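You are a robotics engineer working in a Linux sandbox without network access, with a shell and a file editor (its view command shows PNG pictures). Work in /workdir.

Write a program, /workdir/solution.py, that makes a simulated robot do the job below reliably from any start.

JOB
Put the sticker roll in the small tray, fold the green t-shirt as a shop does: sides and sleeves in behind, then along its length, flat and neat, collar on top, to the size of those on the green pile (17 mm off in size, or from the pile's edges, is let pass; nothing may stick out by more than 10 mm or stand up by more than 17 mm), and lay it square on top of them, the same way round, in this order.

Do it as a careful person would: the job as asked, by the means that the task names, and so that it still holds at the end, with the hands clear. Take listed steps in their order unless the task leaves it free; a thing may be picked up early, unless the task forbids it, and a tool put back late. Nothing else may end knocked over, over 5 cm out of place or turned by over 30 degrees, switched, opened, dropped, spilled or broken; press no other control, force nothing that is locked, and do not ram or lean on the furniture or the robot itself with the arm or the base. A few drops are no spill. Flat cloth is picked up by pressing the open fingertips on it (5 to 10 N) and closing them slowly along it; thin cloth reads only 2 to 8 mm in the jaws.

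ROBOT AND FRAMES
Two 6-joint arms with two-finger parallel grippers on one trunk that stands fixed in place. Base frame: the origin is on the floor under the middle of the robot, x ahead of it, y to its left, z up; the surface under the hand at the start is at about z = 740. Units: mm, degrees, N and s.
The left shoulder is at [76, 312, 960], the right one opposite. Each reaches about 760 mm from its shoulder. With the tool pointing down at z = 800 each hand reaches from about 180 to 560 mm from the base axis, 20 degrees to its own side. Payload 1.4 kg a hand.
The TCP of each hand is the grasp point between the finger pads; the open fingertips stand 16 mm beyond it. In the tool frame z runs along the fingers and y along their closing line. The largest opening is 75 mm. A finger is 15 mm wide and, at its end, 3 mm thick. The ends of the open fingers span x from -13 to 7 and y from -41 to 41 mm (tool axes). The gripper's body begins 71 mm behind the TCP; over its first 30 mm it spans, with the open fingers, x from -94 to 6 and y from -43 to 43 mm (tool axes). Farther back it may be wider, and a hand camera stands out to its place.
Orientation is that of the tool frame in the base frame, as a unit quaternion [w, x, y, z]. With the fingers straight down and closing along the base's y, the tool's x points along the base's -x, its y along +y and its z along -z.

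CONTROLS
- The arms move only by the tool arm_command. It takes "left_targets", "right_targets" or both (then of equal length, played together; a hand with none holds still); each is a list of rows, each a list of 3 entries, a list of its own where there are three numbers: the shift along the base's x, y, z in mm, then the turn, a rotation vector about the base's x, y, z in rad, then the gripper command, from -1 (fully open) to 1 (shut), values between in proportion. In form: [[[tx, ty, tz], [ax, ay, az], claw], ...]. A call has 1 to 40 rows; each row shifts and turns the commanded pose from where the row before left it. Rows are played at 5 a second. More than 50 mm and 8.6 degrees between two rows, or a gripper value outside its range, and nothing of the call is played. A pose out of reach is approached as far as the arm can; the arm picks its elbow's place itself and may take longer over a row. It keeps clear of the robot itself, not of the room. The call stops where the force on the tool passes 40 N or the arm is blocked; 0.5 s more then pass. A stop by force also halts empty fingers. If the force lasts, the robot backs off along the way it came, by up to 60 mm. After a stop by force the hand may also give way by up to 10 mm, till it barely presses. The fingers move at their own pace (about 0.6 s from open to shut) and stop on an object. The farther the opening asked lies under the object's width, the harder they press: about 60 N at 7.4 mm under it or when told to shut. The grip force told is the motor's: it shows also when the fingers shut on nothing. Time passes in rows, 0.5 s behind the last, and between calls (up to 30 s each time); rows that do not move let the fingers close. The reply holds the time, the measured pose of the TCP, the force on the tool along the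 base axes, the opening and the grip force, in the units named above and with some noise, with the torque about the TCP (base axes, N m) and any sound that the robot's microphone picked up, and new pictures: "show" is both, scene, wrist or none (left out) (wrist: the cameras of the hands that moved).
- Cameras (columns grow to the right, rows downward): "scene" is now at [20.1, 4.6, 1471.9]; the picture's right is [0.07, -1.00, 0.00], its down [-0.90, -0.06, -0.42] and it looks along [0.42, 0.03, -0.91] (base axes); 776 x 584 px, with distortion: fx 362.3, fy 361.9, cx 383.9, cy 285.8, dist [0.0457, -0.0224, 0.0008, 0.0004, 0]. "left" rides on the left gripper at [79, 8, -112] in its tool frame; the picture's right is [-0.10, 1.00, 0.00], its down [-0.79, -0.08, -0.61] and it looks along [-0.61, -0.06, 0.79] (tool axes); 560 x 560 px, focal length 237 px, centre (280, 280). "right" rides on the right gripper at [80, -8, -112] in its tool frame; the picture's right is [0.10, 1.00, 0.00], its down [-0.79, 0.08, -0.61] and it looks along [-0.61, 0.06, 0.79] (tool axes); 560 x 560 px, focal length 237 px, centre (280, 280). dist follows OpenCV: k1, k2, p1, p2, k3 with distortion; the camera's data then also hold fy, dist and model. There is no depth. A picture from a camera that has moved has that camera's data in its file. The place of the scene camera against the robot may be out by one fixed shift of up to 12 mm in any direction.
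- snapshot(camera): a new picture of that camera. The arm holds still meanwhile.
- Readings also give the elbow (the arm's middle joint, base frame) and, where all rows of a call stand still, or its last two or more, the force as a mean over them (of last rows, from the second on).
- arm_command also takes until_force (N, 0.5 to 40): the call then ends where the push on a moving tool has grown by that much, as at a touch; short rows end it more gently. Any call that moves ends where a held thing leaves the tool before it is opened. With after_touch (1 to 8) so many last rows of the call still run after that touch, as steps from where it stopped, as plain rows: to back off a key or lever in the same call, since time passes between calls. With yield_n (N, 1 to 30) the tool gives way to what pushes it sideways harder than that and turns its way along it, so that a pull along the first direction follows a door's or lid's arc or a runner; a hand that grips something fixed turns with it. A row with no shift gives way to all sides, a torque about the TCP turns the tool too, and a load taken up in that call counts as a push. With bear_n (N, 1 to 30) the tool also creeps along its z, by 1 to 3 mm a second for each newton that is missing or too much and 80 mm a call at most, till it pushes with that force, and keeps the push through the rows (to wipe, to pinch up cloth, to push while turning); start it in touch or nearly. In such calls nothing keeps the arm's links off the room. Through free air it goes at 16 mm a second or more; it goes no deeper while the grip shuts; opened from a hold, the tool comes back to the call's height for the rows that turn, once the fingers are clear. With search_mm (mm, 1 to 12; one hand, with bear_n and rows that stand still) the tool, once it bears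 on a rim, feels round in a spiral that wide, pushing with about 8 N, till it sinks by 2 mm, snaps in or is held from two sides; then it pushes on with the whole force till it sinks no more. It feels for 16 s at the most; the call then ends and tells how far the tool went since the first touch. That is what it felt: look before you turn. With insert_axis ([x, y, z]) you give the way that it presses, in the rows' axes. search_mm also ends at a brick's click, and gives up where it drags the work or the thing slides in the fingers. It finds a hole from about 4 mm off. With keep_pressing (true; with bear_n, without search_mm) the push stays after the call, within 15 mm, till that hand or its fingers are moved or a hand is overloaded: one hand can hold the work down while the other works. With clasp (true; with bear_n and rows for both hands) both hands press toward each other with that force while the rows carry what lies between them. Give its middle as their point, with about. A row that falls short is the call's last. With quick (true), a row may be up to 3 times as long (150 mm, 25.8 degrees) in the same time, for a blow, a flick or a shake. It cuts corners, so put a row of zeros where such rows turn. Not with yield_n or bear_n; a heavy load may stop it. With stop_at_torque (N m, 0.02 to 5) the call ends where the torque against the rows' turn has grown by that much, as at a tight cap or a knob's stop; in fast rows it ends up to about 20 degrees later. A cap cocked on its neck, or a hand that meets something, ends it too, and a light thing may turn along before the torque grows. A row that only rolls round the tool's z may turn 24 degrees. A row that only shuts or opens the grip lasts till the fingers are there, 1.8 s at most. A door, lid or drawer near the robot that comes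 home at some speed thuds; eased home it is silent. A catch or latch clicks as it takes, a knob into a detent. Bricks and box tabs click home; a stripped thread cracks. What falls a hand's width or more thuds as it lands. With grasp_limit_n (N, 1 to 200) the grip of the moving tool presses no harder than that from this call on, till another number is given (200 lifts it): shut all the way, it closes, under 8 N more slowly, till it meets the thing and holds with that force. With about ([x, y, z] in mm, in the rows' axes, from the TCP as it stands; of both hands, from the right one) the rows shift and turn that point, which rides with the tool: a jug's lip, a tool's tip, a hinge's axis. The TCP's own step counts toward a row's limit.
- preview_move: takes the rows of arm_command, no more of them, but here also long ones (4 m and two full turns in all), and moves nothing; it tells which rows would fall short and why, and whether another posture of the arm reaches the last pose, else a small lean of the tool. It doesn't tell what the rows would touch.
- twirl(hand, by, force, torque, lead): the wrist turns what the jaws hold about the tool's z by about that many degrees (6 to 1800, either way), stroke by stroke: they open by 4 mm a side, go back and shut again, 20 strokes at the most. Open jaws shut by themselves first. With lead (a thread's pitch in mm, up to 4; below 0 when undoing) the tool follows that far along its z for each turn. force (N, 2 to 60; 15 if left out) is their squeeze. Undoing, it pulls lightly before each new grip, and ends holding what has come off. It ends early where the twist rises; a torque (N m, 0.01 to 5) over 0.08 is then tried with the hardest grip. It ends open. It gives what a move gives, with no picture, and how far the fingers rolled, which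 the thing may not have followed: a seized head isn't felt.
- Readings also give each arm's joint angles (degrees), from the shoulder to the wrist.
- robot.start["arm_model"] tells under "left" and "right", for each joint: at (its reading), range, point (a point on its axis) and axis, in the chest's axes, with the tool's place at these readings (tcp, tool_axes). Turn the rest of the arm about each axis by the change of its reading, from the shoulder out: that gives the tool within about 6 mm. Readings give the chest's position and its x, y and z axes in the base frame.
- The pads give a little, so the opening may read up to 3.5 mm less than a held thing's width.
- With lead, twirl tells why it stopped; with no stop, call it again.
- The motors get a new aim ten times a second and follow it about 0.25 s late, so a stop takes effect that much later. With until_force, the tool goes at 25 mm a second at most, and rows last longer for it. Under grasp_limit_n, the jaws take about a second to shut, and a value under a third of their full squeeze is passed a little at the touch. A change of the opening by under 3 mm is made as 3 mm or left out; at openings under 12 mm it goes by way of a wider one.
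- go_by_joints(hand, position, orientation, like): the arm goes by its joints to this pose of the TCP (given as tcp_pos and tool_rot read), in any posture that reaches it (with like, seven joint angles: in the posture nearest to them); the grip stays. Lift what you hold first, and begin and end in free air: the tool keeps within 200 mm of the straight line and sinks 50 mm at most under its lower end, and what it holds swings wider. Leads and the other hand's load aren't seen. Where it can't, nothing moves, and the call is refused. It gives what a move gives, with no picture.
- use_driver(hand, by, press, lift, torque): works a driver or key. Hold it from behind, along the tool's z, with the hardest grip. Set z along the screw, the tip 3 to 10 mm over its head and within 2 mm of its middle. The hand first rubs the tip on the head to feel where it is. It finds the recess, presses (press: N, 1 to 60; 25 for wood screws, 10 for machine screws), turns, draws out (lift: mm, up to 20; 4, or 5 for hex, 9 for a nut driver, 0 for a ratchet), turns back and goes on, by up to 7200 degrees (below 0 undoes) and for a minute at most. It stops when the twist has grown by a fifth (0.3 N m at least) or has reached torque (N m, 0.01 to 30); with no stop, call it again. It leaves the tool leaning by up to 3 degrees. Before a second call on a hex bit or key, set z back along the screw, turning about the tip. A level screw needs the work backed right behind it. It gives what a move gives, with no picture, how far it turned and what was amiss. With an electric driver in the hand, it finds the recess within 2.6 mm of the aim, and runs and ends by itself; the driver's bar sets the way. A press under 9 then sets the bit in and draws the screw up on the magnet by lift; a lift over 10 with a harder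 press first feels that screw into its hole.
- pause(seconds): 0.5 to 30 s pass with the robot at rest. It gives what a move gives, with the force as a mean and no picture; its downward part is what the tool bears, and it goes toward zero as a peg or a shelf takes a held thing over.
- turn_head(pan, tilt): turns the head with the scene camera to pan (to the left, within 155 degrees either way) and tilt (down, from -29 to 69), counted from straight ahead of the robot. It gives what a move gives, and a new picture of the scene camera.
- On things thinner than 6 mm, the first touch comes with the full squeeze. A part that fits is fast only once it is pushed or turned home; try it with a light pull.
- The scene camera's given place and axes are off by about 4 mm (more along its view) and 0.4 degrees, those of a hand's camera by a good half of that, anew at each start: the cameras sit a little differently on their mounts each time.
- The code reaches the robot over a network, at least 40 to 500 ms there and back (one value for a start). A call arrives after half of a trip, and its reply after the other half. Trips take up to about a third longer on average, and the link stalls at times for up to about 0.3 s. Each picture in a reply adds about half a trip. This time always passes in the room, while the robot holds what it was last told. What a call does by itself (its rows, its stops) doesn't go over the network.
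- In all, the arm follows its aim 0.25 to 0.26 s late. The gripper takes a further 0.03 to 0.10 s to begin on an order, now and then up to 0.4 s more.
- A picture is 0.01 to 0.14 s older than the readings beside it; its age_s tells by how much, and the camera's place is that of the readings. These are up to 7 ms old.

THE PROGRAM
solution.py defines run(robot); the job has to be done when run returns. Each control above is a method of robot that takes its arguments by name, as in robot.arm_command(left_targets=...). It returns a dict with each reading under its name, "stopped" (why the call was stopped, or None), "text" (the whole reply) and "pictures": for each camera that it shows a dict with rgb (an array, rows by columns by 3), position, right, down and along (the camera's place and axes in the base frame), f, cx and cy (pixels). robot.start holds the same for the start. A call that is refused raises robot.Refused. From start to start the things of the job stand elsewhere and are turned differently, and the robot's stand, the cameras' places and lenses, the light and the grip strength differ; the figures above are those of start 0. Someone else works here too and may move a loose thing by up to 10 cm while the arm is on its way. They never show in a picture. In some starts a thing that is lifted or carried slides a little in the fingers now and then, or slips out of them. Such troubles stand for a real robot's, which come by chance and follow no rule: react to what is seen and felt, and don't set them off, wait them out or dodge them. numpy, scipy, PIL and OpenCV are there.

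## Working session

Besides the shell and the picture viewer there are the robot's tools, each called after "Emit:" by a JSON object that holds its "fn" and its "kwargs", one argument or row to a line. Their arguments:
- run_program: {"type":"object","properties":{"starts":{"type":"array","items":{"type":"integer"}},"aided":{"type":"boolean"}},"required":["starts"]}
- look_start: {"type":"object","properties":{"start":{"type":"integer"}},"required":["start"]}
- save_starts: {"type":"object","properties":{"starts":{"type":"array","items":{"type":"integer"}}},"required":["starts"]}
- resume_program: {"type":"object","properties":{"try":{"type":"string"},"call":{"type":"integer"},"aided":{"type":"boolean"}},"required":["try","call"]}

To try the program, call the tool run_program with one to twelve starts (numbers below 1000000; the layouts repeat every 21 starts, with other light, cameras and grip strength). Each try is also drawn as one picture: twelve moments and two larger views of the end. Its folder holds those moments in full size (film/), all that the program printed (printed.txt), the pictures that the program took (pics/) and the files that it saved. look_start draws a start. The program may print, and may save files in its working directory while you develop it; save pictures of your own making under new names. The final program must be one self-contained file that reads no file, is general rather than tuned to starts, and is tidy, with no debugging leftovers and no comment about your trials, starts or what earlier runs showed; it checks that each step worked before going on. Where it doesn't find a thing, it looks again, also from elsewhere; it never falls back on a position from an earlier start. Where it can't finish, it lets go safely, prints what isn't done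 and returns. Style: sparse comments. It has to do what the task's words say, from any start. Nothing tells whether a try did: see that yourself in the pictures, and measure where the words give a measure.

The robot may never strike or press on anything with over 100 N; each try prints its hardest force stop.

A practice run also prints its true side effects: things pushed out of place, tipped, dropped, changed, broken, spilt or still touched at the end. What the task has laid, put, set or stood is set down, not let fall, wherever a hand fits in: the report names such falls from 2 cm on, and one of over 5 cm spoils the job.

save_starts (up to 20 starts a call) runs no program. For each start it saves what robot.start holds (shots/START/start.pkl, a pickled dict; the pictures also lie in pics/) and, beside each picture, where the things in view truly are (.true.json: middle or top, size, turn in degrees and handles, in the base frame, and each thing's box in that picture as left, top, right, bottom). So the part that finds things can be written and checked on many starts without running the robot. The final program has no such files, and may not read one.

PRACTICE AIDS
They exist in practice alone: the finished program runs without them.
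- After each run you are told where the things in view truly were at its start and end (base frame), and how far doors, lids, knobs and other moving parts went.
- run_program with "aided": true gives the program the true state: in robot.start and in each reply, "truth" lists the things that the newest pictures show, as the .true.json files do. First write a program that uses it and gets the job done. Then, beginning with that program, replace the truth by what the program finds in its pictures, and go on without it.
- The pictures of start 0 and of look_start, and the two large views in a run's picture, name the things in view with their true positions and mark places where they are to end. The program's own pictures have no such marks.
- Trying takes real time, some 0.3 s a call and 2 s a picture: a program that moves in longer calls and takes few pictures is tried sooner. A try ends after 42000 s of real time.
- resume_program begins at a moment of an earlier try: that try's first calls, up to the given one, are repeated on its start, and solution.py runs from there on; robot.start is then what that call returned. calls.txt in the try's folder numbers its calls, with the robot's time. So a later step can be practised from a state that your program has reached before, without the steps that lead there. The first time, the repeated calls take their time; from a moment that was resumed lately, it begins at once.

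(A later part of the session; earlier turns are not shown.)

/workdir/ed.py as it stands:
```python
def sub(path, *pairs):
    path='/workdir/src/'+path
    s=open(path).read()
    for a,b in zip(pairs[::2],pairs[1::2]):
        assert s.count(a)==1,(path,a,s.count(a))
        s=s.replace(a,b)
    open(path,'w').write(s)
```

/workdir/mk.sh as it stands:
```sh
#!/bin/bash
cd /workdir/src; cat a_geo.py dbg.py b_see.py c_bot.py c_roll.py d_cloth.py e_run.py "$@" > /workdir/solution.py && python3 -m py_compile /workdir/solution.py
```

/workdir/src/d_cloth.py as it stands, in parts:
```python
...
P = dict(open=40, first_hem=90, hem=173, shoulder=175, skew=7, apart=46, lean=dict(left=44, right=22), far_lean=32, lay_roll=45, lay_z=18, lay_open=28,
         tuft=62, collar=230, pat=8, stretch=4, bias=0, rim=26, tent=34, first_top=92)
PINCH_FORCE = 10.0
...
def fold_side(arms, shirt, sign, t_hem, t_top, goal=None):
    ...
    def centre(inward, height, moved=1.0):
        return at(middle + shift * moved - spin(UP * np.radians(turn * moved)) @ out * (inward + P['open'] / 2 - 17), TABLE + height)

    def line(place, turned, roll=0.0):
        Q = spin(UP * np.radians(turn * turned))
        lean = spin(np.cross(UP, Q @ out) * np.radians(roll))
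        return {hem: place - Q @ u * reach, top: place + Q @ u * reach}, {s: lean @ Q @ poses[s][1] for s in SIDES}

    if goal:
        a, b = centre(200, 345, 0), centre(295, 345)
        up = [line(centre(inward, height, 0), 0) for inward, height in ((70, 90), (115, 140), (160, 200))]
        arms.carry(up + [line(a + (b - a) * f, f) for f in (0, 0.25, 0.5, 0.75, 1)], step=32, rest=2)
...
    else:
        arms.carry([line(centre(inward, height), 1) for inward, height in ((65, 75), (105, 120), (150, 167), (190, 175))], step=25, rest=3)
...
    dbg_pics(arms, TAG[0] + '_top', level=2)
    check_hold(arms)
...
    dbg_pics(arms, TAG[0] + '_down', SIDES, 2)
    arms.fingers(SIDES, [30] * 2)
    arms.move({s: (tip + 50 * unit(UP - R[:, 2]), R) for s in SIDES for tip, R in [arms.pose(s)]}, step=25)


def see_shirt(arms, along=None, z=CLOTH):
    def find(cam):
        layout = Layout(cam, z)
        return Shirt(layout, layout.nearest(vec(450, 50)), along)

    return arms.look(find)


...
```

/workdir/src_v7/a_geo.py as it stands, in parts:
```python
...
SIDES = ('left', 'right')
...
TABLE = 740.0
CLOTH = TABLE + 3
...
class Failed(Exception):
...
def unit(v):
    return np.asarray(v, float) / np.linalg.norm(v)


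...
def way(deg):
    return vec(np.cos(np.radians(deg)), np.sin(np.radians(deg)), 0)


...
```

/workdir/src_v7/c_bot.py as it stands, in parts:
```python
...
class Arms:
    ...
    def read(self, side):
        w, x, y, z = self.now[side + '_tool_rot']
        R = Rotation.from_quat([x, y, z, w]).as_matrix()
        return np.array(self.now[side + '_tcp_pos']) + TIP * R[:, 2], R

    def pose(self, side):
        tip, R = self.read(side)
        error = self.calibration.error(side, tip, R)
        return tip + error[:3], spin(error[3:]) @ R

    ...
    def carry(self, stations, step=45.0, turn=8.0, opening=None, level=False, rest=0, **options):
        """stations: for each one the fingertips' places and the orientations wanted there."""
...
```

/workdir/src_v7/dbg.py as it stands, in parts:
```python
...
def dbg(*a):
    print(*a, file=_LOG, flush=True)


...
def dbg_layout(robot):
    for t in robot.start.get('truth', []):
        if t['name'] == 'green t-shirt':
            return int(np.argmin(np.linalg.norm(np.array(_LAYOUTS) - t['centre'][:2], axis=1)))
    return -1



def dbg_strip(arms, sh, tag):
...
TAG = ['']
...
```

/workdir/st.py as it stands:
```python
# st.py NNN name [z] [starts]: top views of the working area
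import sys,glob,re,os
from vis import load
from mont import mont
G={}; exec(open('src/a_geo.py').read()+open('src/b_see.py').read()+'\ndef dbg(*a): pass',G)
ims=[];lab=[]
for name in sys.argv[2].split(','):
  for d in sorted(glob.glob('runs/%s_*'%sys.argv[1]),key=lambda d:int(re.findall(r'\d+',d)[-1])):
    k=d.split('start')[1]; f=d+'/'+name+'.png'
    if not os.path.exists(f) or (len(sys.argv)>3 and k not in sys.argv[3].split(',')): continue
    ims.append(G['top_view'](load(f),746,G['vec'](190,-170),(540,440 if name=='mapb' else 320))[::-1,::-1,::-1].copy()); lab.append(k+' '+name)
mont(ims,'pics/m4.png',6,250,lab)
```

View /workdir/pics/m3.png

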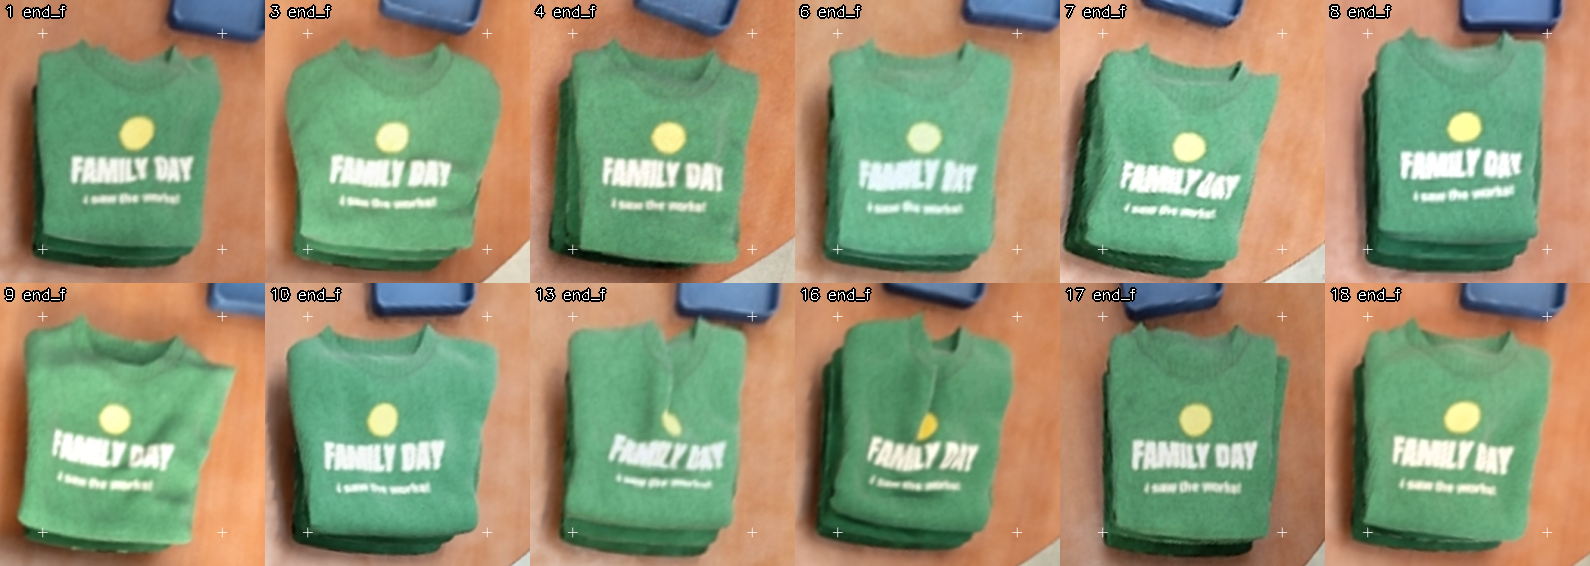

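```bash
cd /workdir && cat > t48.py <<'E'
import glob,re,ast,sys,numpy as np
rows=[]
def parse(S):
    own=ast.literal_eval(re.findall(r'own (\[\[.*?\]\])',S)[0]); e=ast.literal_eval(S[S.index('[['):S.index(']]')+2]); neck=ast.literal_eval(re.findall(r'neck (\[.*?\])',S)[0]); sp=ast.literal_eval(re.findall(r'spot (\[.*?\])',S)[0])
    return own,e,neck,sp
for d in sorted(sum([glob.glob('runs/%s_*'%a) for a in sys.argv[1:]],[])):
    try: T=re.sub(r'np\.float64\(([^)]*)\)',r'\1',open(d+'/log.txt').read())
    except OSError: continue
    L=T.split('\n'); A=[l for l in L if l.startswith('STRIP one')]; S=[l for l in L if l.startswith('STRIP strip')]; D=[l for l in L if l.startswith('END top')]
    if not S or 'own' not in S[-1]: continue
    o,e,n,sp=parse(A[-1]); o2,e2,n2,sp2=parse(S[-1]); W=0
    if D: C=ast.literal_eval(D[0][D[0].index('[['):D[0].index(']]')+2]); W=C[3][1]-C[2][1]
    r=(e[3][0]+e[4][0])/2; c=(n[1]+sp[1])/2; r2=(e2[3][0]+e2[4][0])/2; l2=(e2[3][1]+e2[4][1])/2; c2=(n2[1]+sp2[1])/2
    rows.append((W,d[5:].replace('_start','/'),'one: half %3d flap %3d sum %3d s %2d | two: half %3d flap %3d sum %3d s %2d | left half %3d flap %3d sum %3d s %3d | w %d'%(c-r,o[2][1]-r,c+o[2][1]-2*r,n[0]-o[2][0],c2-r2,o2[2][1]-r2,c2+o2[2][1]-2*r2,n2[0]-o2[2][0],l2-c2,l2-o2[3][1],2*l2-c2-o2[3][1],n2[0]-o2[3][0],l2-r2)))
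for r in sorted(rows): print('%d %6s %s'%r)
E
python3 t48.py 030 031
```

```text
156  031/8 one: half  92 flap 145 sum 237 s 82 | two: half  84 flap 154 sum 238 s 81 | left half  80 flap 145 sum 225 s  91 | w 165
165 030/15 one: half  89 flap 152 sum 241 s 84 | two: half  85 flap 158 sum 243 s 86 | left half  76 flap 134 sum 211 s  85 | w 161
168 031/16 one: half  85 flap 138 sum 224 s 78 | two: half  80 flap 147 sum 227 s 80 | left half  91 flap 141 sum 232 s  85 | w 171
168 031/17 one: half  93 flap 153 sum 246 s 80 | two: half  86 flap 160 sum 246 s 80 | left half  77 flap 144 sum 221 s  91 | w 163
173  030/6 one: half  93 flap 134 sum 228 s 82 | two: half  83 flap 148 sum 231 s 87 | left half  77 flap 136 sum 214 s  88 | w 160
174 030/18 one: half  93 flap 125 sum 218 s 84 | two: half  78 flap 143 sum 221 s 93 | left half  79 flap 132 sum 211 s  89 | w 157
174  030/2 one: half  88 flap 138 sum 227 s 84 | two: half  78 flap 153 sum 231 s 79 | left half  85 flap 136 sum 221 s  87 | w 163
175  030/3 one: half  93 flap 149 sum 242 s 82 | two: half  83 flap 158 sum 242 s 81 | left half  77 flap 146 sum 223 s  86 | w 160
177 031/18 one: half  89 flap 131 sum 220 s 88 | two: half  84 flap 145 sum 229 s 89 | left half  86 flap 129 sum 215 s  80 | w 170
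178 030/17 one: half  91 flap 146 sum 237 s 80 | two: half  88 flap 157 sum 245 s 80 | left half  80 flap 141 sum 221 s  90 | w 168
178  031/1 one: half  83 flap 125 sum 209 s 84 | two: half  74 flap 135 sum 209 s 86 | left half  96 flap 145 sum 241 s  87 | w 171
178 031/13 one: half  79 flap 144 sum 223 s 87 | two: half  69 flap 153 sum 222 s 90 | left half 102 flap 139 sum 241 s  70 | w 172
178  031/7 one: half  91 flap 145 sum 236 s 90 | two: half  78 flap 153 sum 231 s 90 | left half  80 flap 133 sum 214 s  90 | w 158
185  031/6 one: half  91 flap 144 sum 235 s 81 | two: half  85 flap 155 sum 240 s 81 | left half  84 flap 136 sum 220 s  85 | w 169
190  030/4 one: half  95 flap 120 sum 215 s 70 | two: half  97 flap 137 sum 234 s 76 | left half  78 flap 152 sum 230 s  84 | w 176
190  031/4 one: half  87 flap 112 sum 199 s 70 | two: half  80 flap 126 sum 206 s 70 | left half  84 flap 131 sum 215 s  80 | w 164
192  030/7 one: half  88 flap 126 sum 215 s 83 | two: half  81 flap 138 sum 219 s 87 | left half  89 flap 129 sum 218 s  82 | w 170
193  030/8 one: half  92 flap 142 sum 234 s 78 | two: half  80 flap 154 sum 234 s 77 | left half  81 flap 134 sum 215 s  91 | w 162
206 031/10 one: half  88 flap 131 sum 219 s 81 | two: half  94 flap 139 sum 233 s 81 | left half  83 flap 147 sum 230 s  87 | w 177
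209 030/13 one: half  86 flap 130 sum 216 s 75 | two: half  81 flap 142 sum 223 s 78 | left half  85 flap 154 sum 239 s  87 | w 166
213 030/10 one: half  93 flap 135 sum 228 s 76 | two: half  93 flap 142 sum 235 s 74 | left half  74 flap 153 sum 227 s  86 | w 168
216 030/16 one: half  86 flap 134 sum 221 s 81 | two: half  80 flap 144 sum 225 s 74 | left half  90 flap 148 sum 238 s  88 | w 170
217  031/9 one: half  86 flap 107 sum 194 s 79 | two: half  82 flap 117 sum 199 s 80 | left half  92 flap 144 sum 236 s  73 | w 174
224  031/3 one: half  88 flap 123 sum 211 s 73 | two: half  96 flap 141 sum 238 s 75 | left half  86 flap 131 sum 218 s  82 | w 183
```

```bash
cd /workdir && sed -n '/^fold -1/,/^STRIP one/p' runs/031_start9/log.txt | cut -c1-230 | tail -22; python3 st.py 031 mapb
```

```text
  outline [-8.   0.6 -7.1] [ 0.7 -3.2 -1.3] step [-1.7 -1.5 -3.8] n 548 misfit 0.24
 t17.9 w44 n1 L [290, 125, 754] F[-2, 1, 1] w40.2 R [342, -256, 755] F[-1, 0, 0] w40.2 [('l', 97, -12, 0), ('r', 97, 15, 0)]  
    miss [[-1, 1, -1], [1, 1, 0]]
 t19.2 w57 n2 L [290, 125, 740] F[0, 0, 1] w40.2 R [347, -255, 743] F[1, 1, 1] w40.2 [('l', 97, -12, 0), ('r', 97, 15, 1)]  
 t20.8 w95 n3 L [290, 125, 738] F[-2, 1, 8] w40.2 R [345, -256, 739] F[0, 1, 8] w40.2 [('l', 97, -12, 0), ('r', 97, 15, 1)]  
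 t23.8 w162 n8 L [300, 129, 741] F[-3, -2, 10] w3.9 R [351, -254, 741] F[-2, 0, 12] w3.9 [('l', 97, -14, -1), ('r', 98, 15, -2)]  
CLOSED [[-9.0, 4.0, -2.0], [-7.0, -0.0, -2.0]]
 t25.6 w221 n4 L [311, 132, 748] F[-1, 0, -1] w3.9 R [363, -251, 753] F[1, 0, -2] w3.5 [('l', 97, -14, -1), ('r', 98, 14, -1)]  
PINCH a [(['left'], 3.9), (['right'], 3.5)]
 t34.0 w480 n34 L [237, 170, 1088] F[2, -1, 1] w3.5 R [609, 228, 1090] F[-6, -4, -1] w3.5 [('l', -169, 18, -20), ('r', 116, 57, 32)]  
    miss [[9, 2, 3], [-6, 7, 5]]
 t40.8 w706 n26 L [274, -107, 756] F[0, 1, 0] w3.5 R [655, -56, 761] F[0, 0, 1] w3.5 [('l', -159, -17, 1), ('r', 168, 28, 37)]  
    miss [[8, 3, 3], [1, 0, 8]]
 t42.3 w759 n2 L [273, -108, 757] F[-1, 2, 1] w29.6 R [655, -56, 760] F[-1, 0, 1] w29.6 [('l', -159, -17, 1), ('r', 168, 28, 36)]  
 t44.1 w815 n3 L [282, -104, 806] F[-2, 1, -1] w29.6 R [641, -74, 801] F[8, 2, -2] w29.6 [('l', -158, -17, 2), ('r', 168, 27, 37)]  
    miss [[1, 3, 0], [-1, -2, -5]]
 t45.9 w819 n2 L [283, -102, 884] F[2, -2, 0] w29.6 R [608, -90, 887] F[5, 1, 1] w29.6 [('l', -158, -16, -2), ('r', 167, 28, 38)]  
    miss [[1, 1, 4], [4, -2, 7]]
 t50.4 w829 n16 L [232, 521, 932] F[-1, -3, 0] w29.6 R [231, -521, 932] F[-1, 2, -1] w29.6 [('l', -170, 0, 0), ('r', 170, 1, 1)]  
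    miss [[2, 1, 2], [1, -1, 2]]
  emblem 58
STRIP one at [455, 37] 9 [[-130, 126], [-126, 126], [-126, 125], [-125, 151], [-138, 139]] spot [326, -39] len 434 own [[8, 120], [16, -96], [357, -24], [336, 132]] neck [436, -51] top 771.0
```

View /workdir/pics/m4.png

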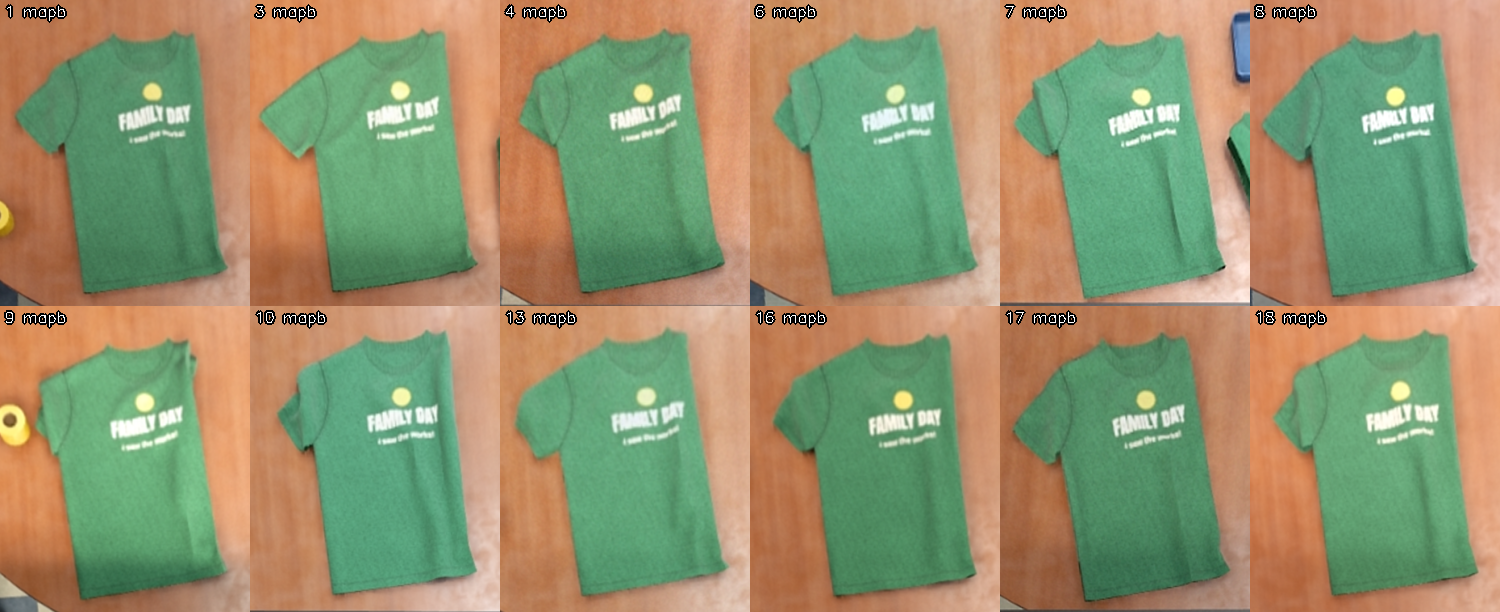

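```bash
cd /workdir && python3 - <<'E'
from ed import sub
sub('d_cloth.py',
"""        down = (280, 255, 0), (216, 191, 6), (152, 127, 12), (110, 65, 25), (60, 22, 25), (15, 13, 25)""","""        down = P['down1']""",
"""        down = (135, 126, 15), (80, 78, 15), (34, 37, 15), (7, 13, 15)""","""        down = P['down2']""",
"""first_top=92)""","""first_top=92, trace=0,
         down1=((280, 255, 0), (216, 191, 6), (152, 127, 12), (110, 65, 25), (60, 22, 25), (15, 13, 25)),
         down2=((135, 126, 15), (80, 78, 15), (34, 37, 15), (7, 13, 15)))""",
"""    arms.carry([line(centre(inward, height), 1, roll) for inward, height, roll in down], step=20)""",
"""    for part in [[d] for d in down] if P['trace'] else [down]:
        dbg_flap(arms, centre(0, 0), unit(centre(100, 0) - centre(0, 0)), sign)
        arms.carry([line(centre(inward, height), 1, roll) for inward, height, roll in part], step=20)
    dbg_flap(arms, centre(0, 0), unit(centre(100, 0) - centre(0, 0)), sign)""")
open('src/dbg.py','a').write('''

def dbg_flap(arms, origin, inward, sign):
    loc = lambda p: (int((p - origin) @ inward), int(p[2] - TABLE))
    for t in arms.now.get('truth', []):
        if t['name'] == 'green t-shirt':
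            o = np.array(t['own_corners'])
            hem, top = SIDES[::-sign]
            dbg('FLAP', TAG[0], 'top', loc(arms.pose(top)[0]), 'sleeve', loc(o[2 if sign < 0 else 3]), 'far', loc(o[3 if sign < 0 else 2]), '| hem', loc(arms.pose(hem)[0]), loc(o[1 if sign < 0 else 0]), 'far', loc(o[0 if sign < 0 else 1]))


def dbg_only_sides(arms, near, shirt):
    TAG[0] = 'c'
    dbg_strip(arms, see_shirt(arms, way(8), CLOTH + 5), 'strip')
    raise Failed('test')
''')
E
cat > src/x1.py <<'E'


def dbg_setup(robot):
    global stow_roll, fold_onto_pile
    k = dbg_layout(robot)
    i = [1, 3, 4, 6, 7, 8, 9, 10, 13, 16, 17, 18].index(k)
    name = 'BEABEBEBEBEA'[i]
    P['down1'] = dict(A=P['down1'], B=((285, 255, 0), (240, 191, 6), (190, 135, 12), (125, 70, 25), (60, 24, 25), (15, 13, 25)),
                      E=((290, 255, 0), (255, 191, 6), (215, 140, 12), (140, 70, 25), (65, 24, 25), (15, 13, 25)))[name]
    P['trace'] = i < 3 or i == 6
    dbg('PARAM', k, {'path': name, 'trace': P['trace']})
    stow_roll, fold_onto_pile = dbg_no_roll, dbg_only_sides
E
./mk.sh x1.py && for k in 1 6; do python3 fake.py $k | grep -E "lack |Error|BACK|Stopped" | cut -c1-200; done
```

```text
Stopped: test. Not done: folding the shirt onto the pile, smoothing it and putting the pile back.
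   !! row lack (np.float64(3.4), 20, 2)
   !! row lack (np.float64(3.4), 20, 7)
   !! row lack (np.float64(2.5), 0, 3)
Stopped: test. Not done: folding the shirt onto the pile, smoothing it and putting the pile back.
   !! row lack (np.float64(3.4), 20, 2)
   !! row lack (np.float64(3.4), 20, 7)
   !! row lack (np.float64(2.5), 0, 3)
```

Emit:
{"fn": "run_program", "kwargs": {
  "starts": [1,3,4,6,7,8,9,10,13,16,17,18],
  "aided": true
}}

```text
start 1: the program ran to its end; ended at 81 s after 74 calls; force stops 0; side effects: none; picture: runs/032_start1/film.png
truly, at the start (base frame, mm): sticker roll middle [339.0, 261.0, 754.0], turned 170.0 degrees; prize dish top [627.0, -376.0, 744.0], turned -180.0 degrees; green t-shirt middle [427.0, -12.0, 742.0], its own corners (two of the hem, then the upper outer ends) [[577.0, 231.0, 742.0], [245.0, 208.0, 742.0], [184.0, -144.0, 743.0], [687.0, -109.0, 743.0]], the middle of its top edge [442.0, -214.0, 742.0], 100% lying open; folded green t-shirt middle [424.0, -375.0, 771.0], turned -83.0 degrees; folded green t-shirt middle [424.0, -367.0, 750.0], turned -86.0 degrees; small tray middle [627.0, -376.0, 751.0], turned -180.0 degrees
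truly, at the end (base frame, mm): sticker roll middle [339.0, 261.0, 754.0], turned 170.0 degrees; prize dish top [627.0, -376.0, 744.0], turned -180.0 degrees; green t-shirt middle [456.0, -17.0, 748.0], its own corners (two of the hem, then the upper outer ends) [[221.0, -20.0, 742.0], [237.0, -55.0, 741.0], [557.0, 59.0, 741.0], [571.0, -63.0, 745.0]], the middle of its top edge [652.0, 10.0, 742.0], 49% lying open; folded green t-shirt middle [424.0, -375.0, 771.0], turned -83.0 degrees; folded green t-shirt middle [424.0, -367.0, 750.0], turned -86.0 degrees
Stopped: test. Not done: folding the shirt onto the pile, smoothing it and putting the pile back.

start 3: the program ran to its end; ended at 83 s after 72 calls; force stops 0; side effects: none; picture: runs/032_start3/film.png
truly, at the start (base frame, mm): sticker roll middle [402.0, 421.0, 754.0], turned 55.0 degrees; prize dish top [621.0, -303.0, 744.0], turned 170.0 degrees; green t-shirt middle [415.0, 85.0, 742.0], its own corners (two of the hem, then the upper outer ends) [[553.0, 335.0, 742.0], [222.0, 295.0, 742.0], [178.0, -59.0, 743.0], [679.0, 1.0, 743.0]], the middle of its top edge [439.0, -116.0, 742.0], 100% lying open; folded green t-shirt middle [406.0, -259.0, 771.0], turned -86.0 degrees; folded green t-shirt middle [405.0, -256.0, 750.0], turned -89.0 degrees; small tray middle [621.0, -303.0, 751.0], turned 170.0 degrees
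truly, at the end (base frame, mm): sticker roll middle [402.0, 421.0, 754.0], turned 55.0 degrees; prize dish top [621.0, -303.0, 744.0], turned 170.0 degrees; green t-shirt middle [462.0, -6.0, 748.0], its own corners (two of the hem, then the upper outer ends) [[230.0, -12.0, 742.0], [244.0, -58.0, 741.0], [572.0, 75.0, 741.0], [584.0, -24.0, 745.0]], the middle of its top edge [655.0, 21.0, 742.0], 50% lying open; folded green t-shirt middle [406.0, -259.0, 771.0], turned -86.0 degrees; folded green t-shirt middle [405.0, -256.0, 750.0], turned -89.0 degrees
Stopped: test. Not done: folding the shirt onto the pile, smoothing it and putting the pile back.

start 4: the program ran to its end; ended at 79 s after 74 calls; force stops 0; side effects: none; picture: runs/032_start4/film.png
truly, at the start (base frame, mm): sticker roll middle [425.0, 365.0, 754.0], turned 29.0 degrees; prize dish top [601.0, -327.0, 744.0], turned 173.0 degrees; green t-shirt middle [439.0, 47.0, 742.0], its own corners (two of the hem, then the upper outer ends) [[610.0, 276.0, 742.0], [277.0, 282.0, 742.0], [185.0, -63.0, 743.0], [690.0, -72.0, 743.0]], the middle of its top edge [436.0, -156.0, 742.0], 100% lying open; folded green t-shirt middle [386.0, -316.0, 771.0], turned -77.0 degrees; folded green t-shirt middle [384.0, -309.0, 750.0], turned -80.0 degrees; small tray middle [601.0, -327.0, 751.0], turned 173.0 degrees
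truly, at the end (base frame, mm): sticker roll middle [425.0, 365.0, 754.0], turned 29.0 degrees; prize dish top [601.0, -327.0, 744.0], turned 173.0 degrees; green t-shirt middle [466.0, -14.0, 748.0], its own corners (two of the hem, then the upper outer ends) [[230.0, -15.0, 742.0], [247.0, -65.0, 741.0], [570.0, 16.0, 752.0], [583.0, -58.0, 746.0]], the middle of its top edge [658.0, 22.0, 742.0], 50% lying open; folded green t-shirt middle [386.0, -316.0, 771.0], turned -77.0 degrees; folded green t-shirt middle [384.0, -309.0, 750.0], turned -80.0 degrees
Stopped: test. Not done: folding the shirt onto the pile, smoothing it and putting the pile back.

start 6: the program ran to its end; ended at 84 s after 58 calls; force stops 0; side effects: none; picture: runs/032_start6/film.png
truly, at the start (base frame, mm): sticker roll middle [437.0, 368.0, 754.0], turned -34.0 degrees; prize dish top [658.0, -340.0, 744.0], turned -178.0 degrees; green t-shirt middle [444.0, 15.0, 742.0], its own corners (two of the hem, then the upper outer ends) [[584.0, 264.0, 742.0], [253.0, 228.0, 742.0], [206.0, -126.0, 743.0], [707.0, -71.0, 743.0]], the middle of its top edge [466.0, -186.0, 742.0], 100% lying open; folded green t-shirt middle [451.0, -349.0, 771.0], turned -84.0 degrees; folded green t-shirt middle [451.0, -344.0, 750.0], turned -86.0 degrees
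truly, at the end (base frame, mm): sticker roll middle [437.0, 368.0, 754.0], turned -34.0 degrees; prize dish top [658.0, -340.0, 744.0], turned -178.0 degrees; green t-shirt middle [464.0, -2.0, 748.0], its own corners (two of the hem, then the upper outer ends) [[230.0, -3.0, 742.0], [250.0, -60.0, 742.0], [575.0, 80.0, 741.0], [586.0, -42.0, 745.0]], the middle of its top edge [657.0, 27.0, 742.0], 51% lying open; folded green t-shirt middle [451.0, -349.0, 771.0], turned -84.0 degrees; folded green t-shirt middle [451.0, -344.0, 750.0], turned -86.0 degrees
Stopped: test. Not done: folding the shirt onto the pile, smoothing it and putting the pile back.

start 7: the program ran to its end; ended at 78 s after 56 calls; force stops 0; side effects: none; picture: runs/032_start7/film.png
truly, at the start (base frame, mm): sticker roll middle [441.0, 458.0, 754.0], turned 69.0 degrees; prize dish top [636.0, -193.0, 744.0], turned -175.0 degrees; green t-shirt middle [416.0, 119.0, 742.0], its own corners (two of the hem, then the upper outer ends) [[547.0, 372.0, 742.0], [217.0, 324.0, 742.0], [183.0, -31.0, 743.0], [682.0, 42.0, 743.0]], the middle of its top edge [445.0, -82.0, 742.0], 100% lying open; folded green t-shirt middle [423.0, -240.0, 771.0], turned -70.0 degrees; folded green t-shirt middle [421.0, -232.0, 750.0], turned -72.0 degrees; small tray middle [636.0, -193.0, 751.0], turned -175.0 degrees
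truly, at the end (base frame, mm): sticker roll middle [441.0, 458.0, 754.0], turned 69.0 degrees; prize dish top [636.0, -193.0, 744.0], turned -175.0 degrees; green t-shirt middle [458.0, 8.0, 747.0], its own corners (two of the hem, then the upper outer ends) [[225.0, 3.0, 742.0], [239.0, -62.0, 742.0], [558.0, 93.0, 741.0], [579.0, -30.0, 745.0]], the middle of its top edge [654.0, 41.0, 742.0], 51% lying open; folded green t-shirt middle [423.0, -240.0, 771.0], turned -70.0 degrees; folded green t-shirt middle [421.0, -232.0, 750.0], turned -72.0 degrees
Stopped: test. Not done: folding the shirt onto the pile, smoothing it and putting the pile back.

start 8: the program ran to its end; ended at 75 s after 58 calls; force stops 0; side effects: none; picture: runs/032_start8/film.png
truly, at the start (base frame, mm): sticker roll middle [394.0, 363.0, 754.0], turned -121.0 degrees; prize dish top [657.0, -303.0, 744.0], turned -180.0 degrees; green t-shirt middle [455.0, 59.0, 742.0], its own corners (two of the hem, then the upper outer ends) [[603.0, 303.0, 742.0], [271.0, 277.0, 742.0], [212.0, -75.0, 743.0], [715.0, -36.0, 743.0]], the middle of its top edge [470.0, -143.0, 742.0], 100% lying open; folded green t-shirt middle [450.0, -291.0, 771.0], turned -91.0 degrees; folded green t-shirt middle [448.0, -290.0, 750.0], turned -94.0 degrees; small tray middle [657.0, -303.0, 751.0], turned -180.0 degrees
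truly, at the end (base frame, mm): sticker roll middle [394.0, 363.0, 754.0], turned -121.0 degrees; prize dish top [657.0, -303.0, 744.0], turned -180.0 degrees; green t-shirt middle [469.0, -5.0, 747.0], its own corners (two of the hem, then the upper outer ends) [[237.0, -6.0, 742.0], [246.0, -62.0, 742.0], [570.0, 84.0, 741.0], [586.0, -48.0, 745.0]], the middle of its top edge [666.0, 18.0, 742.0], 50% lying open; folded green t-shirt middle [450.0, -291.0, 771.0], turned -91.0 degrees; folded green t-shirt middle [448.0, -290.0, 750.0], turned -94.0 degrees
Stopped: test. Not done: folding the shirt onto the pile, smoothing it and putting the pile back.

start 9: the program ran to its end; ended at 104 s after 72 calls; force stops 0; side effects: none; picture: runs/032_start9/film.png
truly, at the start (base frame, mm): sticker roll middle [525.0, 240.0, 754.0], turned -62.0 degrees; prize dish top [646.0, -423.0, 744.0], turned -176.0 degrees; green t-shirt middle [422.0, -74.0, 742.0], its own corners (two of the hem, then the upper outer ends) [[554.0, 179.0, 742.0], [224.0, 132.0, 742.0], [188.0, -223.0, 743.0], [688.0, -152.0, 743.0]], the middle of its top edge [450.0, -275.0, 742.0], 100% lying open; folded green t-shirt middle [437.0, -443.0, 771.0], turned -81.0 degrees; folded green t-shirt middle [437.0, -437.0, 750.0], turned -84.0 degrees; footstool leg middle [567.0, 572.0, 619.0], turned -176.0 degrees; small tray middle [646.0, -423.0, 751.0], turned -176.0 degrees
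truly, at the end (base frame, mm): sticker roll middle [525.0, 240.0, 754.0], turned -62.0 degrees; prize dish top [646.0, -423.0, 744.0], turned -176.0 degrees; green t-shirt middle [474.0, -6.0, 747.0], its own corners (two of the hem, then the upper outer ends) [[244.0, -15.0, 742.0], [254.0, -63.0, 741.0], [584.0, 81.0, 742.0], [602.0, -44.0, 745.0]], the middle of its top edge [668.0, 23.0, 742.0], 50% lying open; folded green t-shirt middle [437.0, -443.0, 771.0], turned -81.0 degrees; folded green t-shirt middle [437.0, -437.0, 750.0], turned -84.0 degrees
Stopped: test. Not done: folding the shirt onto the pile, smoothing it and putting the pile back.

start 10: the program ran to its end; ended at 75 s after 58 calls; force stops 0; side effects: none; picture: runs/032_start10/film.png
truly, at the start (base frame, mm): sticker roll middle [374.0, 333.0, 754.0], turned -78.0 degrees; prize dish top [632.0, -282.0, 744.0], turned -170.0 degrees; green t-shirt middle [417.0, 49.0, 742.0], its own corners (two of the hem, then the upper outer ends) [[546.0, 304.0, 742.0], [217.0, 252.0, 742.0], [186.0, -104.0, 743.0], [685.0, -25.0, 743.0]], the middle of its top edge [449.0, -151.0, 742.0], 100% lying open; folded green t-shirt middle [428.0, -297.0, 771.0], turned -84.0 degrees; folded green t-shirt middle [426.0, -295.0, 750.0], turned -87.0 degrees; small tray middle [632.0, -282.0, 751.0], turned -170.0 degrees
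truly, at the end (base frame, mm): sticker roll middle [374.0, 333.0, 754.0], turned -78.0 degrees; prize dish top [632.0, -282.0, 744.0], turned -170.0 degrees; green t-shirt middle [463.0, -14.0, 747.0], its own corners (two of the hem, then the upper outer ends) [[226.0, -9.0, 742.0], [243.0, -63.0, 742.0], [576.0, 66.0, 742.0], [576.0, -65.0, 746.0]], the middle of its top edge [658.0, 13.0, 742.0], 50% lying open; folded green t-shirt middle [428.0, -297.0, 771.0], turned -84.0 degrees; folded green t-shirt middle [426.0, -295.0, 750.0], turned -87.0 degrees
Stopped: test. Not done: folding the shirt onto the pile, smoothing it and putting the pile back.

start 13: the program ran to its end; ended at 86 s after 56 calls; force stops 0; side effects: none; picture: runs/032_start13/film.png
truly, at the start (base frame, mm): sticker roll middle [349.0, 299.0, 754.0], turned -109.0 degrees; green t-shirt middle [421.0, 31.0, 742.0], its own corners (two of the hem, then the upper outer ends) [[559.0, 281.0, 742.0], [228.0, 241.0, 742.0], [184.0, -113.0, 743.0], [686.0, -53.0, 743.0]], the middle of its top edge [446.0, -171.0, 742.0], 100% lying open; folded green t-shirt middle [437.0, -323.0, 771.0], turned -86.0 degrees; folded green t-shirt middle [435.0, -319.0, 750.0], turned -89.0 degrees; small tray middle [639.0, -322.0, 751.0], turned -177.0 degrees
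truly, at the end (base frame, mm): sticker roll middle [349.0, 299.0, 754.0], turned -109.0 degrees; prize dish top [639.0, -322.0, 744.0], turned -177.0 degrees; green t-shirt middle [473.0, -6.0, 747.0], its own corners (two of the hem, then the upper outer ends) [[246.0, -12.0, 742.0], [251.0, -64.0, 742.0], [576.0, 78.0, 742.0], [601.0, -32.0, 745.0]], the middle of its top edge [669.0, 13.0, 742.0], 51% lying open; folded green t-shirt middle [437.0, -323.0, 771.0], turned -86.0 degrees; folded green t-shirt middle [435.0, -319.0, 750.0], turned -89.0 degrees
Stopped: test. Not done: folding the shirt onto the pile, smoothing it and putting the pile back.

start 16: the program ran to its end; ended at 91 s after 56 calls; force stops 0; side effects: none; picture: runs/032_start16/film.png
truly, at the start (base frame, mm): sticker roll middle [454.0, 321.0, 754.0], turned 3.0 degrees; prize dish top [642.0, -269.0, 744.0], turned -175.0 degrees; green t-shirt middle [419.0, 39.0, 742.0], its own corners (two of the hem, then the upper outer ends) [[548.0, 294.0, 742.0], [219.0, 243.0, 742.0], [186.0, -112.0, 743.0], [685.0, -36.0, 743.0]], the middle of its top edge [449.0, -161.0, 742.0], 100% lying open; folded green t-shirt middle [430.0, -314.0, 771.0], turned -75.0 degrees; folded green t-shirt middle [429.0, -305.0, 750.0], turned -78.0 degrees; small tray middle [642.0, -269.0, 751.0], turned -175.0 degrees
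truly, at the end (base frame, mm): sticker roll middle [454.0, 321.0, 754.0], turned 3.0 degrees; prize dish top [642.0, -269.0, 744.0], turned -175.0 degrees; green t-shirt middle [473.0, -12.0, 748.0], its own corners (two of the hem, then the upper outer ends) [[243.0, -19.0, 742.0], [250.0, -58.0, 741.0], [575.0, 67.0, 741.0], [593.0, -57.0, 745.0]], the middle of its top edge [670.0, 5.0, 742.0], 49% lying open; folded green t-shirt middle [430.0, -314.0, 771.0], turned -75.0 degrees; folded green t-shirt middle [429.0, -305.0, 750.0], turned -78.0 degrees
Stopped: test. Not done: folding the shirt onto the pile, smoothing it and putting the pile back.

start 17: the program ran to its end; ended at 80 s after 56 calls; force stops 0; side effects: none; picture: runs/032_start17/film.png
truly, at the start (base frame, mm): sticker roll middle [498.0, 348.0, 754.0], turned -116.0 degrees; prize dish top [597.0, -317.0, 744.0], turned 174.0 degrees; green t-shirt middle [438.0, 66.0, 742.0], its own corners (two of the hem, then the upper outer ends) [[613.0, 291.0, 742.0], [280.0, 304.0, 742.0], [181.0, -39.0, 743.0], [685.0, -59.0, 743.0]], the middle of its top edge [430.0, -137.0, 742.0], 100% lying open; folded green t-shirt middle [383.0, -299.0, 771.0], turned -109.0 degrees; folded green t-shirt middle [382.0, -298.0, 750.0], turned -112.0 degrees; small tray middle [597.0, -317.0, 751.0], turned 174.0 degrees
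truly, at the end (base frame, mm): sticker roll middle [498.0, 348.0, 754.0], turned -116.0 degrees; prize dish top [597.0, -317.0, 744.0], turned 174.0 degrees; green t-shirt middle [461.0, 7.0, 747.0], its own corners (two of the hem, then the upper outer ends) [[229.0, -5.0, 742.0], [242.0, -54.0, 741.0], [566.0, 100.0, 741.0], [585.0, -31.0, 745.0]], the middle of its top edge [654.0, 41.0, 742.0], 49% lying open; folded green t-shirt middle [383.0, -299.0, 771.0], turned -109.0 degrees; folded green t-shirt middle [382.0, -298.0, 750.0], turned -112.0 degrees
Stopped: test. Not done: folding the shirt onto the pile, smoothing it and putting the pile back.

start 18: the program ran to its end; ended at 72 s after 58 calls; force stops 0; side effects: none; picture: runs/032_start18/film.png
truly, at the start (base frame, mm): sticker roll middle [405.0, 351.0, 754.0], turned -90.0 degrees; prize dish top [640.0, -318.0, 744.0], turned -174.0 degrees; green t-shirt middle [412.0, 42.0, 742.0], its own corners (two of the hem, then the upper outer ends) [[540.0, 297.0, 742.0], [211.0, 245.0, 742.0], [181.0, -111.0, 743.0], [679.0, -32.0, 743.0]], the middle of its top edge [444.0, -158.0, 742.0], 100% lying open; folded green t-shirt middle [433.0, -318.0, 771.0], turned -79.0 degrees; folded green t-shirt middle [433.0, -311.0, 750.0], turned -81.0 degrees
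truly, at the end (base frame, mm): sticker roll middle [405.0, 351.0, 754.0], turned -90.0 degrees; prize dish top [640.0, -318.0, 744.0], turned -174.0 degrees; green t-shirt middle [473.0, -9.0, 747.0], its own corners (two of the hem, then the upper outer ends) [[237.0, -3.0, 742.0], [254.0, -57.0, 741.0], [579.0, 77.0, 741.0], [581.0, -60.0, 745.0]], the middle of its top edge [669.0, 13.0, 742.0], 48% lying open; folded green t-shirt middle [433.0, -318.0, 771.0], turned -79.0 degrees; folded green t-shirt middle [433.0, -311.0, 750.0], turned -81.0 degrees
Stopped: test. Not done: folding the shirt onto the pile, smoothing it and putting the pile back.
```

```bash
cd /workdir && python3 t48.py 032 | cut -c3-; python3 sum.py 032 | cut -c1-200; for k in 4 3 9; do grep -h FLAP runs/032_start$k/log.txt | cut -c6- | tr -d ','; echo; done;  python3 st.py 032 mapc
```

```text
 032/1 one: half  84 flap 127 sum 211 s 83 | two: half  76 flap 134 sum 210 s 88 | left half  84 flap 148 sum 233 s  90 | w 160
032/10 one: half  91 flap 146 sum 237 s 77 | two: half  87 flap 150 sum 237 s 75 | left half  80 flap 148 sum 229 s  90 | w 167
032/13 one: half  78 flap 142 sum 221 s 85 | two: half  75 flap 149 sum 224 s 83 | left half 100 flap 137 sum 237 s  73 | w 175
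032/16 one: half  84 flap 137 sum 221 s 80 | two: half  76 flap 146 sum 222 s 87 | left half  91 flap 146 sum 238 s  83 | w 167
032/17 one: half  92 flap 153 sum 246 s 78 | two: half  83 flap 162 sum 246 s 77 | left half  83 flap 136 sum 220 s  81 | w 167
032/18 one: half  92 flap 146 sum 238 s 84 | two: half  82 flap 157 sum 239 s 82 | left half  80 flap 142 sum 222 s  96 | w 162
 032/3 one: half  92 flap 150 sum 242 s 78 | two: half  84 flap 156 sum 240 s 75 | left half  88 flap 117 sum 205 s  76 | w 173
 032/4 one: half  94 flap 109 sum 203 s 84 | two: half  89 flap  96 sum 185 s 88 | left half  80 flap 148 sum 228 s  85 | w 169
 032/6 one: half  92 flap 150 sum 242 s 75 | two: half  87 flap 154 sum 241 s 74 | left half  82 flap 139 sum 221 s  80 | w 170
 032/7 one: half  88 flap 148 sum 237 s 79 | two: half  85 flap 155 sum 240 s 86 | left half  83 flap 137 sum 221 s  86 | w 168
 032/8 one: half  84 flap 154 sum 238 s 83 | two: half  80 flap 160 sum 240 s 86 | left half  88 flap 140 sum 228 s  88 | w 168
 032/9 one: half  86 flap 133 sum 220 s 75 | two: half  78 flap 146 sum 224 s 74 | left half  90 flap 148 sum 238 s  76 | w 168
1 path B trace True a 3.3/3.3 b 3.7/3.7 w[168,162,160,158,163] sp-3 own[18,-19,53,-69]
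3 path E trace True a 3.7/3.4 b 3.4/3.4 w[169,169,170,171,175] sp-8 own[29,-18,70,-30]
4 path A trace True a 3.5/3.5 b 3.5/3.9 w[175,167,165,164,174] sp4 own[28,-24,12,-63]
6 path B trace False a 4.1/3.9 b 4.0/3.9 w[179,175,169,168,172] sp-1 own[34,-25,68,-55]
7 path E trace False a 3.9/3.6 b 2.9/3.7 w[176,175,174,168,169] sp-2 own[38,-28,71,-53]
8 path B trace False a 3.5/3.5 b 3.8/3.8 w[175,168,166,165,171] sp-7 own[30,-27,75,-58]
9 path E trace True a 3.9/3.5 b 3.9/3.9 w[168,166,166,166,171] sp-3 own[23,-26,62,-64]
10 path B trace False a 4.1/3.0 b 4.1/3.8 w[176,169,166,164,171] sp1 own[28,-28,65,-66]
13 path E trace False a 3.7/3.7 b 3.9/3.5 w[170,168,168,170,180] sp-7 own[21,-31,65,-47]
16 path B trace False a 2.9/2.9 b 4.7/4.7 w[167,163,163,164,171] sp-4 own[17,-23,64,-61]
17 path E trace False a 3.8/3.1 b 3.6/3.9 w[168,166,164,164,170] sp-4 own[35,-16,81,-51]
18 path A trace False a 4.1/3.8 b 3.5/3.8 w[173,167,164,161,164] sp-3 own[33,-23,74,-63]
a top (299 343) sleeve (267 203) far (308 10) | hem (294 346) (256 294) far (310 101)
a top (282 263) sleeve (252 122) far (314 1) | hem (275 254) (254 200) far (281 13)
a top (215 182) sleeve (184 43) far (311 1) | hem (212 190) (200 137) far (276 2)
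a top (149 133) sleeve (142 1) far (311 1) | hem (149 127) (138 73) far (276 2)
a top (108 66) sleeve (140 1) far (311 1) | hem (107 67) (92 17) far (277 2)
a top (58 24) sleeve (140 1) far (311 1) | hem (59 22) (79 2) far (277 2)
a top (15 19) sleeve (114 1) far (306 1) | hem (15 15) (40 2) far (250 13)
b top (193 168) sleeve (168 18) far (116 28) | hem (189 174) (174 123) far (119 2)
b top (137 114) sleeve (170 5) far (118 28) | hem (135 126) (131 74) far (118 2)
b top (84 72) sleeve (170 5) far (115 19) | hem (81 79) (85 25) far (117 2)
b top (36 21) sleeve (168 5) far (93 12) | hem (37 39) (73 2) far (114 2)
b top (17 6) sleeve (160 7) far (84 12) | hem (10 14) (56 2) far (108 1)

a top (303 345) sleeve (275 198) far (322 10) | hem (292 345) (263 293) far (315 109)
a top (293 258) sleeve (265 109) far (329 1) | hem (287 253) (269 195) far (304 13)
a top (258 197) sleeve (227 49) far (329 1) | hem (249 189) (235 131) far (297 2)
a top (215 147) sleeve (200 6) far (329 1) | hem (211 137) (197 79) far (297 2)
a top (136 72) sleeve (196 1) far (329 1) | hem (139 70) (127 10) far (297 2)
a top (63 30) sleeve (187 1) far (329 1) | hem (61 23) (109 1) far (286 2)
a top (12 18) sleeve (146 1) far (305 1) | hem (14 16) (63 1) far (252 13)
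b top (197 177) sleeve (150 43) far (27 2) | hem (191 176) (175 120) far (106 2)
b top (141 128) sleeve (134 5) far (29 2) | hem (134 128) (131 71) far (106 2)
b top (85 82) sleeve (135 5) far (29 2) | hem (80 80) (80 22) far (106 2)
b top (37 24) sleeve (134 5) far (28 1) | hem (34 39) (67 2) far (105 2)
b top (14 11) sleeve (119 5) far (20 1) | hem (8 15) (51 2) far (99 1)

a top (301 346) sleeve (283 206) far (295 12) | hem (296 347) (265 306) far (307 102)
a top (294 262) sleeve (272 120) far (300 1) | hem (289 254) (261 207) far (298 6)
a top (258 192) sleeve (236 49) far (300 1) | hem (256 191) (228 143) far (300 2)
a top (216 143) sleeve (193 1) far (300 1) | hem (215 141) (186 95) far (300 2)
a top (141 72) sleeve (194 2) far (300 1) | hem (139 71) (112 24) far (300 2)
a top (66 29) sleeve (189 2) far (300 1) | hem (65 27) (92 1) far (299 2)
a top (17 15) sleeve (145 1) far (296 1) | hem (16 16) (54 1) far (250 7)
b top (196 170) sleeve (165 34) far (46 4) | hem (193 174) (179 127) far (116 2)
b top (138 115) sleeve (175 5) far (46 4) | hem (138 128) (137 79) far (116 2)
b top (84 70) sleeve (174 5) far (46 4) | hem (82 81) (94 32) far (116 2)
b top (37 19) sleeve (170 5) far (43 4) | hem (36 40) (71 3) far (114 2)
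b top (16 5) sleeve (158 5) far (30 1) | hem (9 17) (60 2) far (108 1)
```

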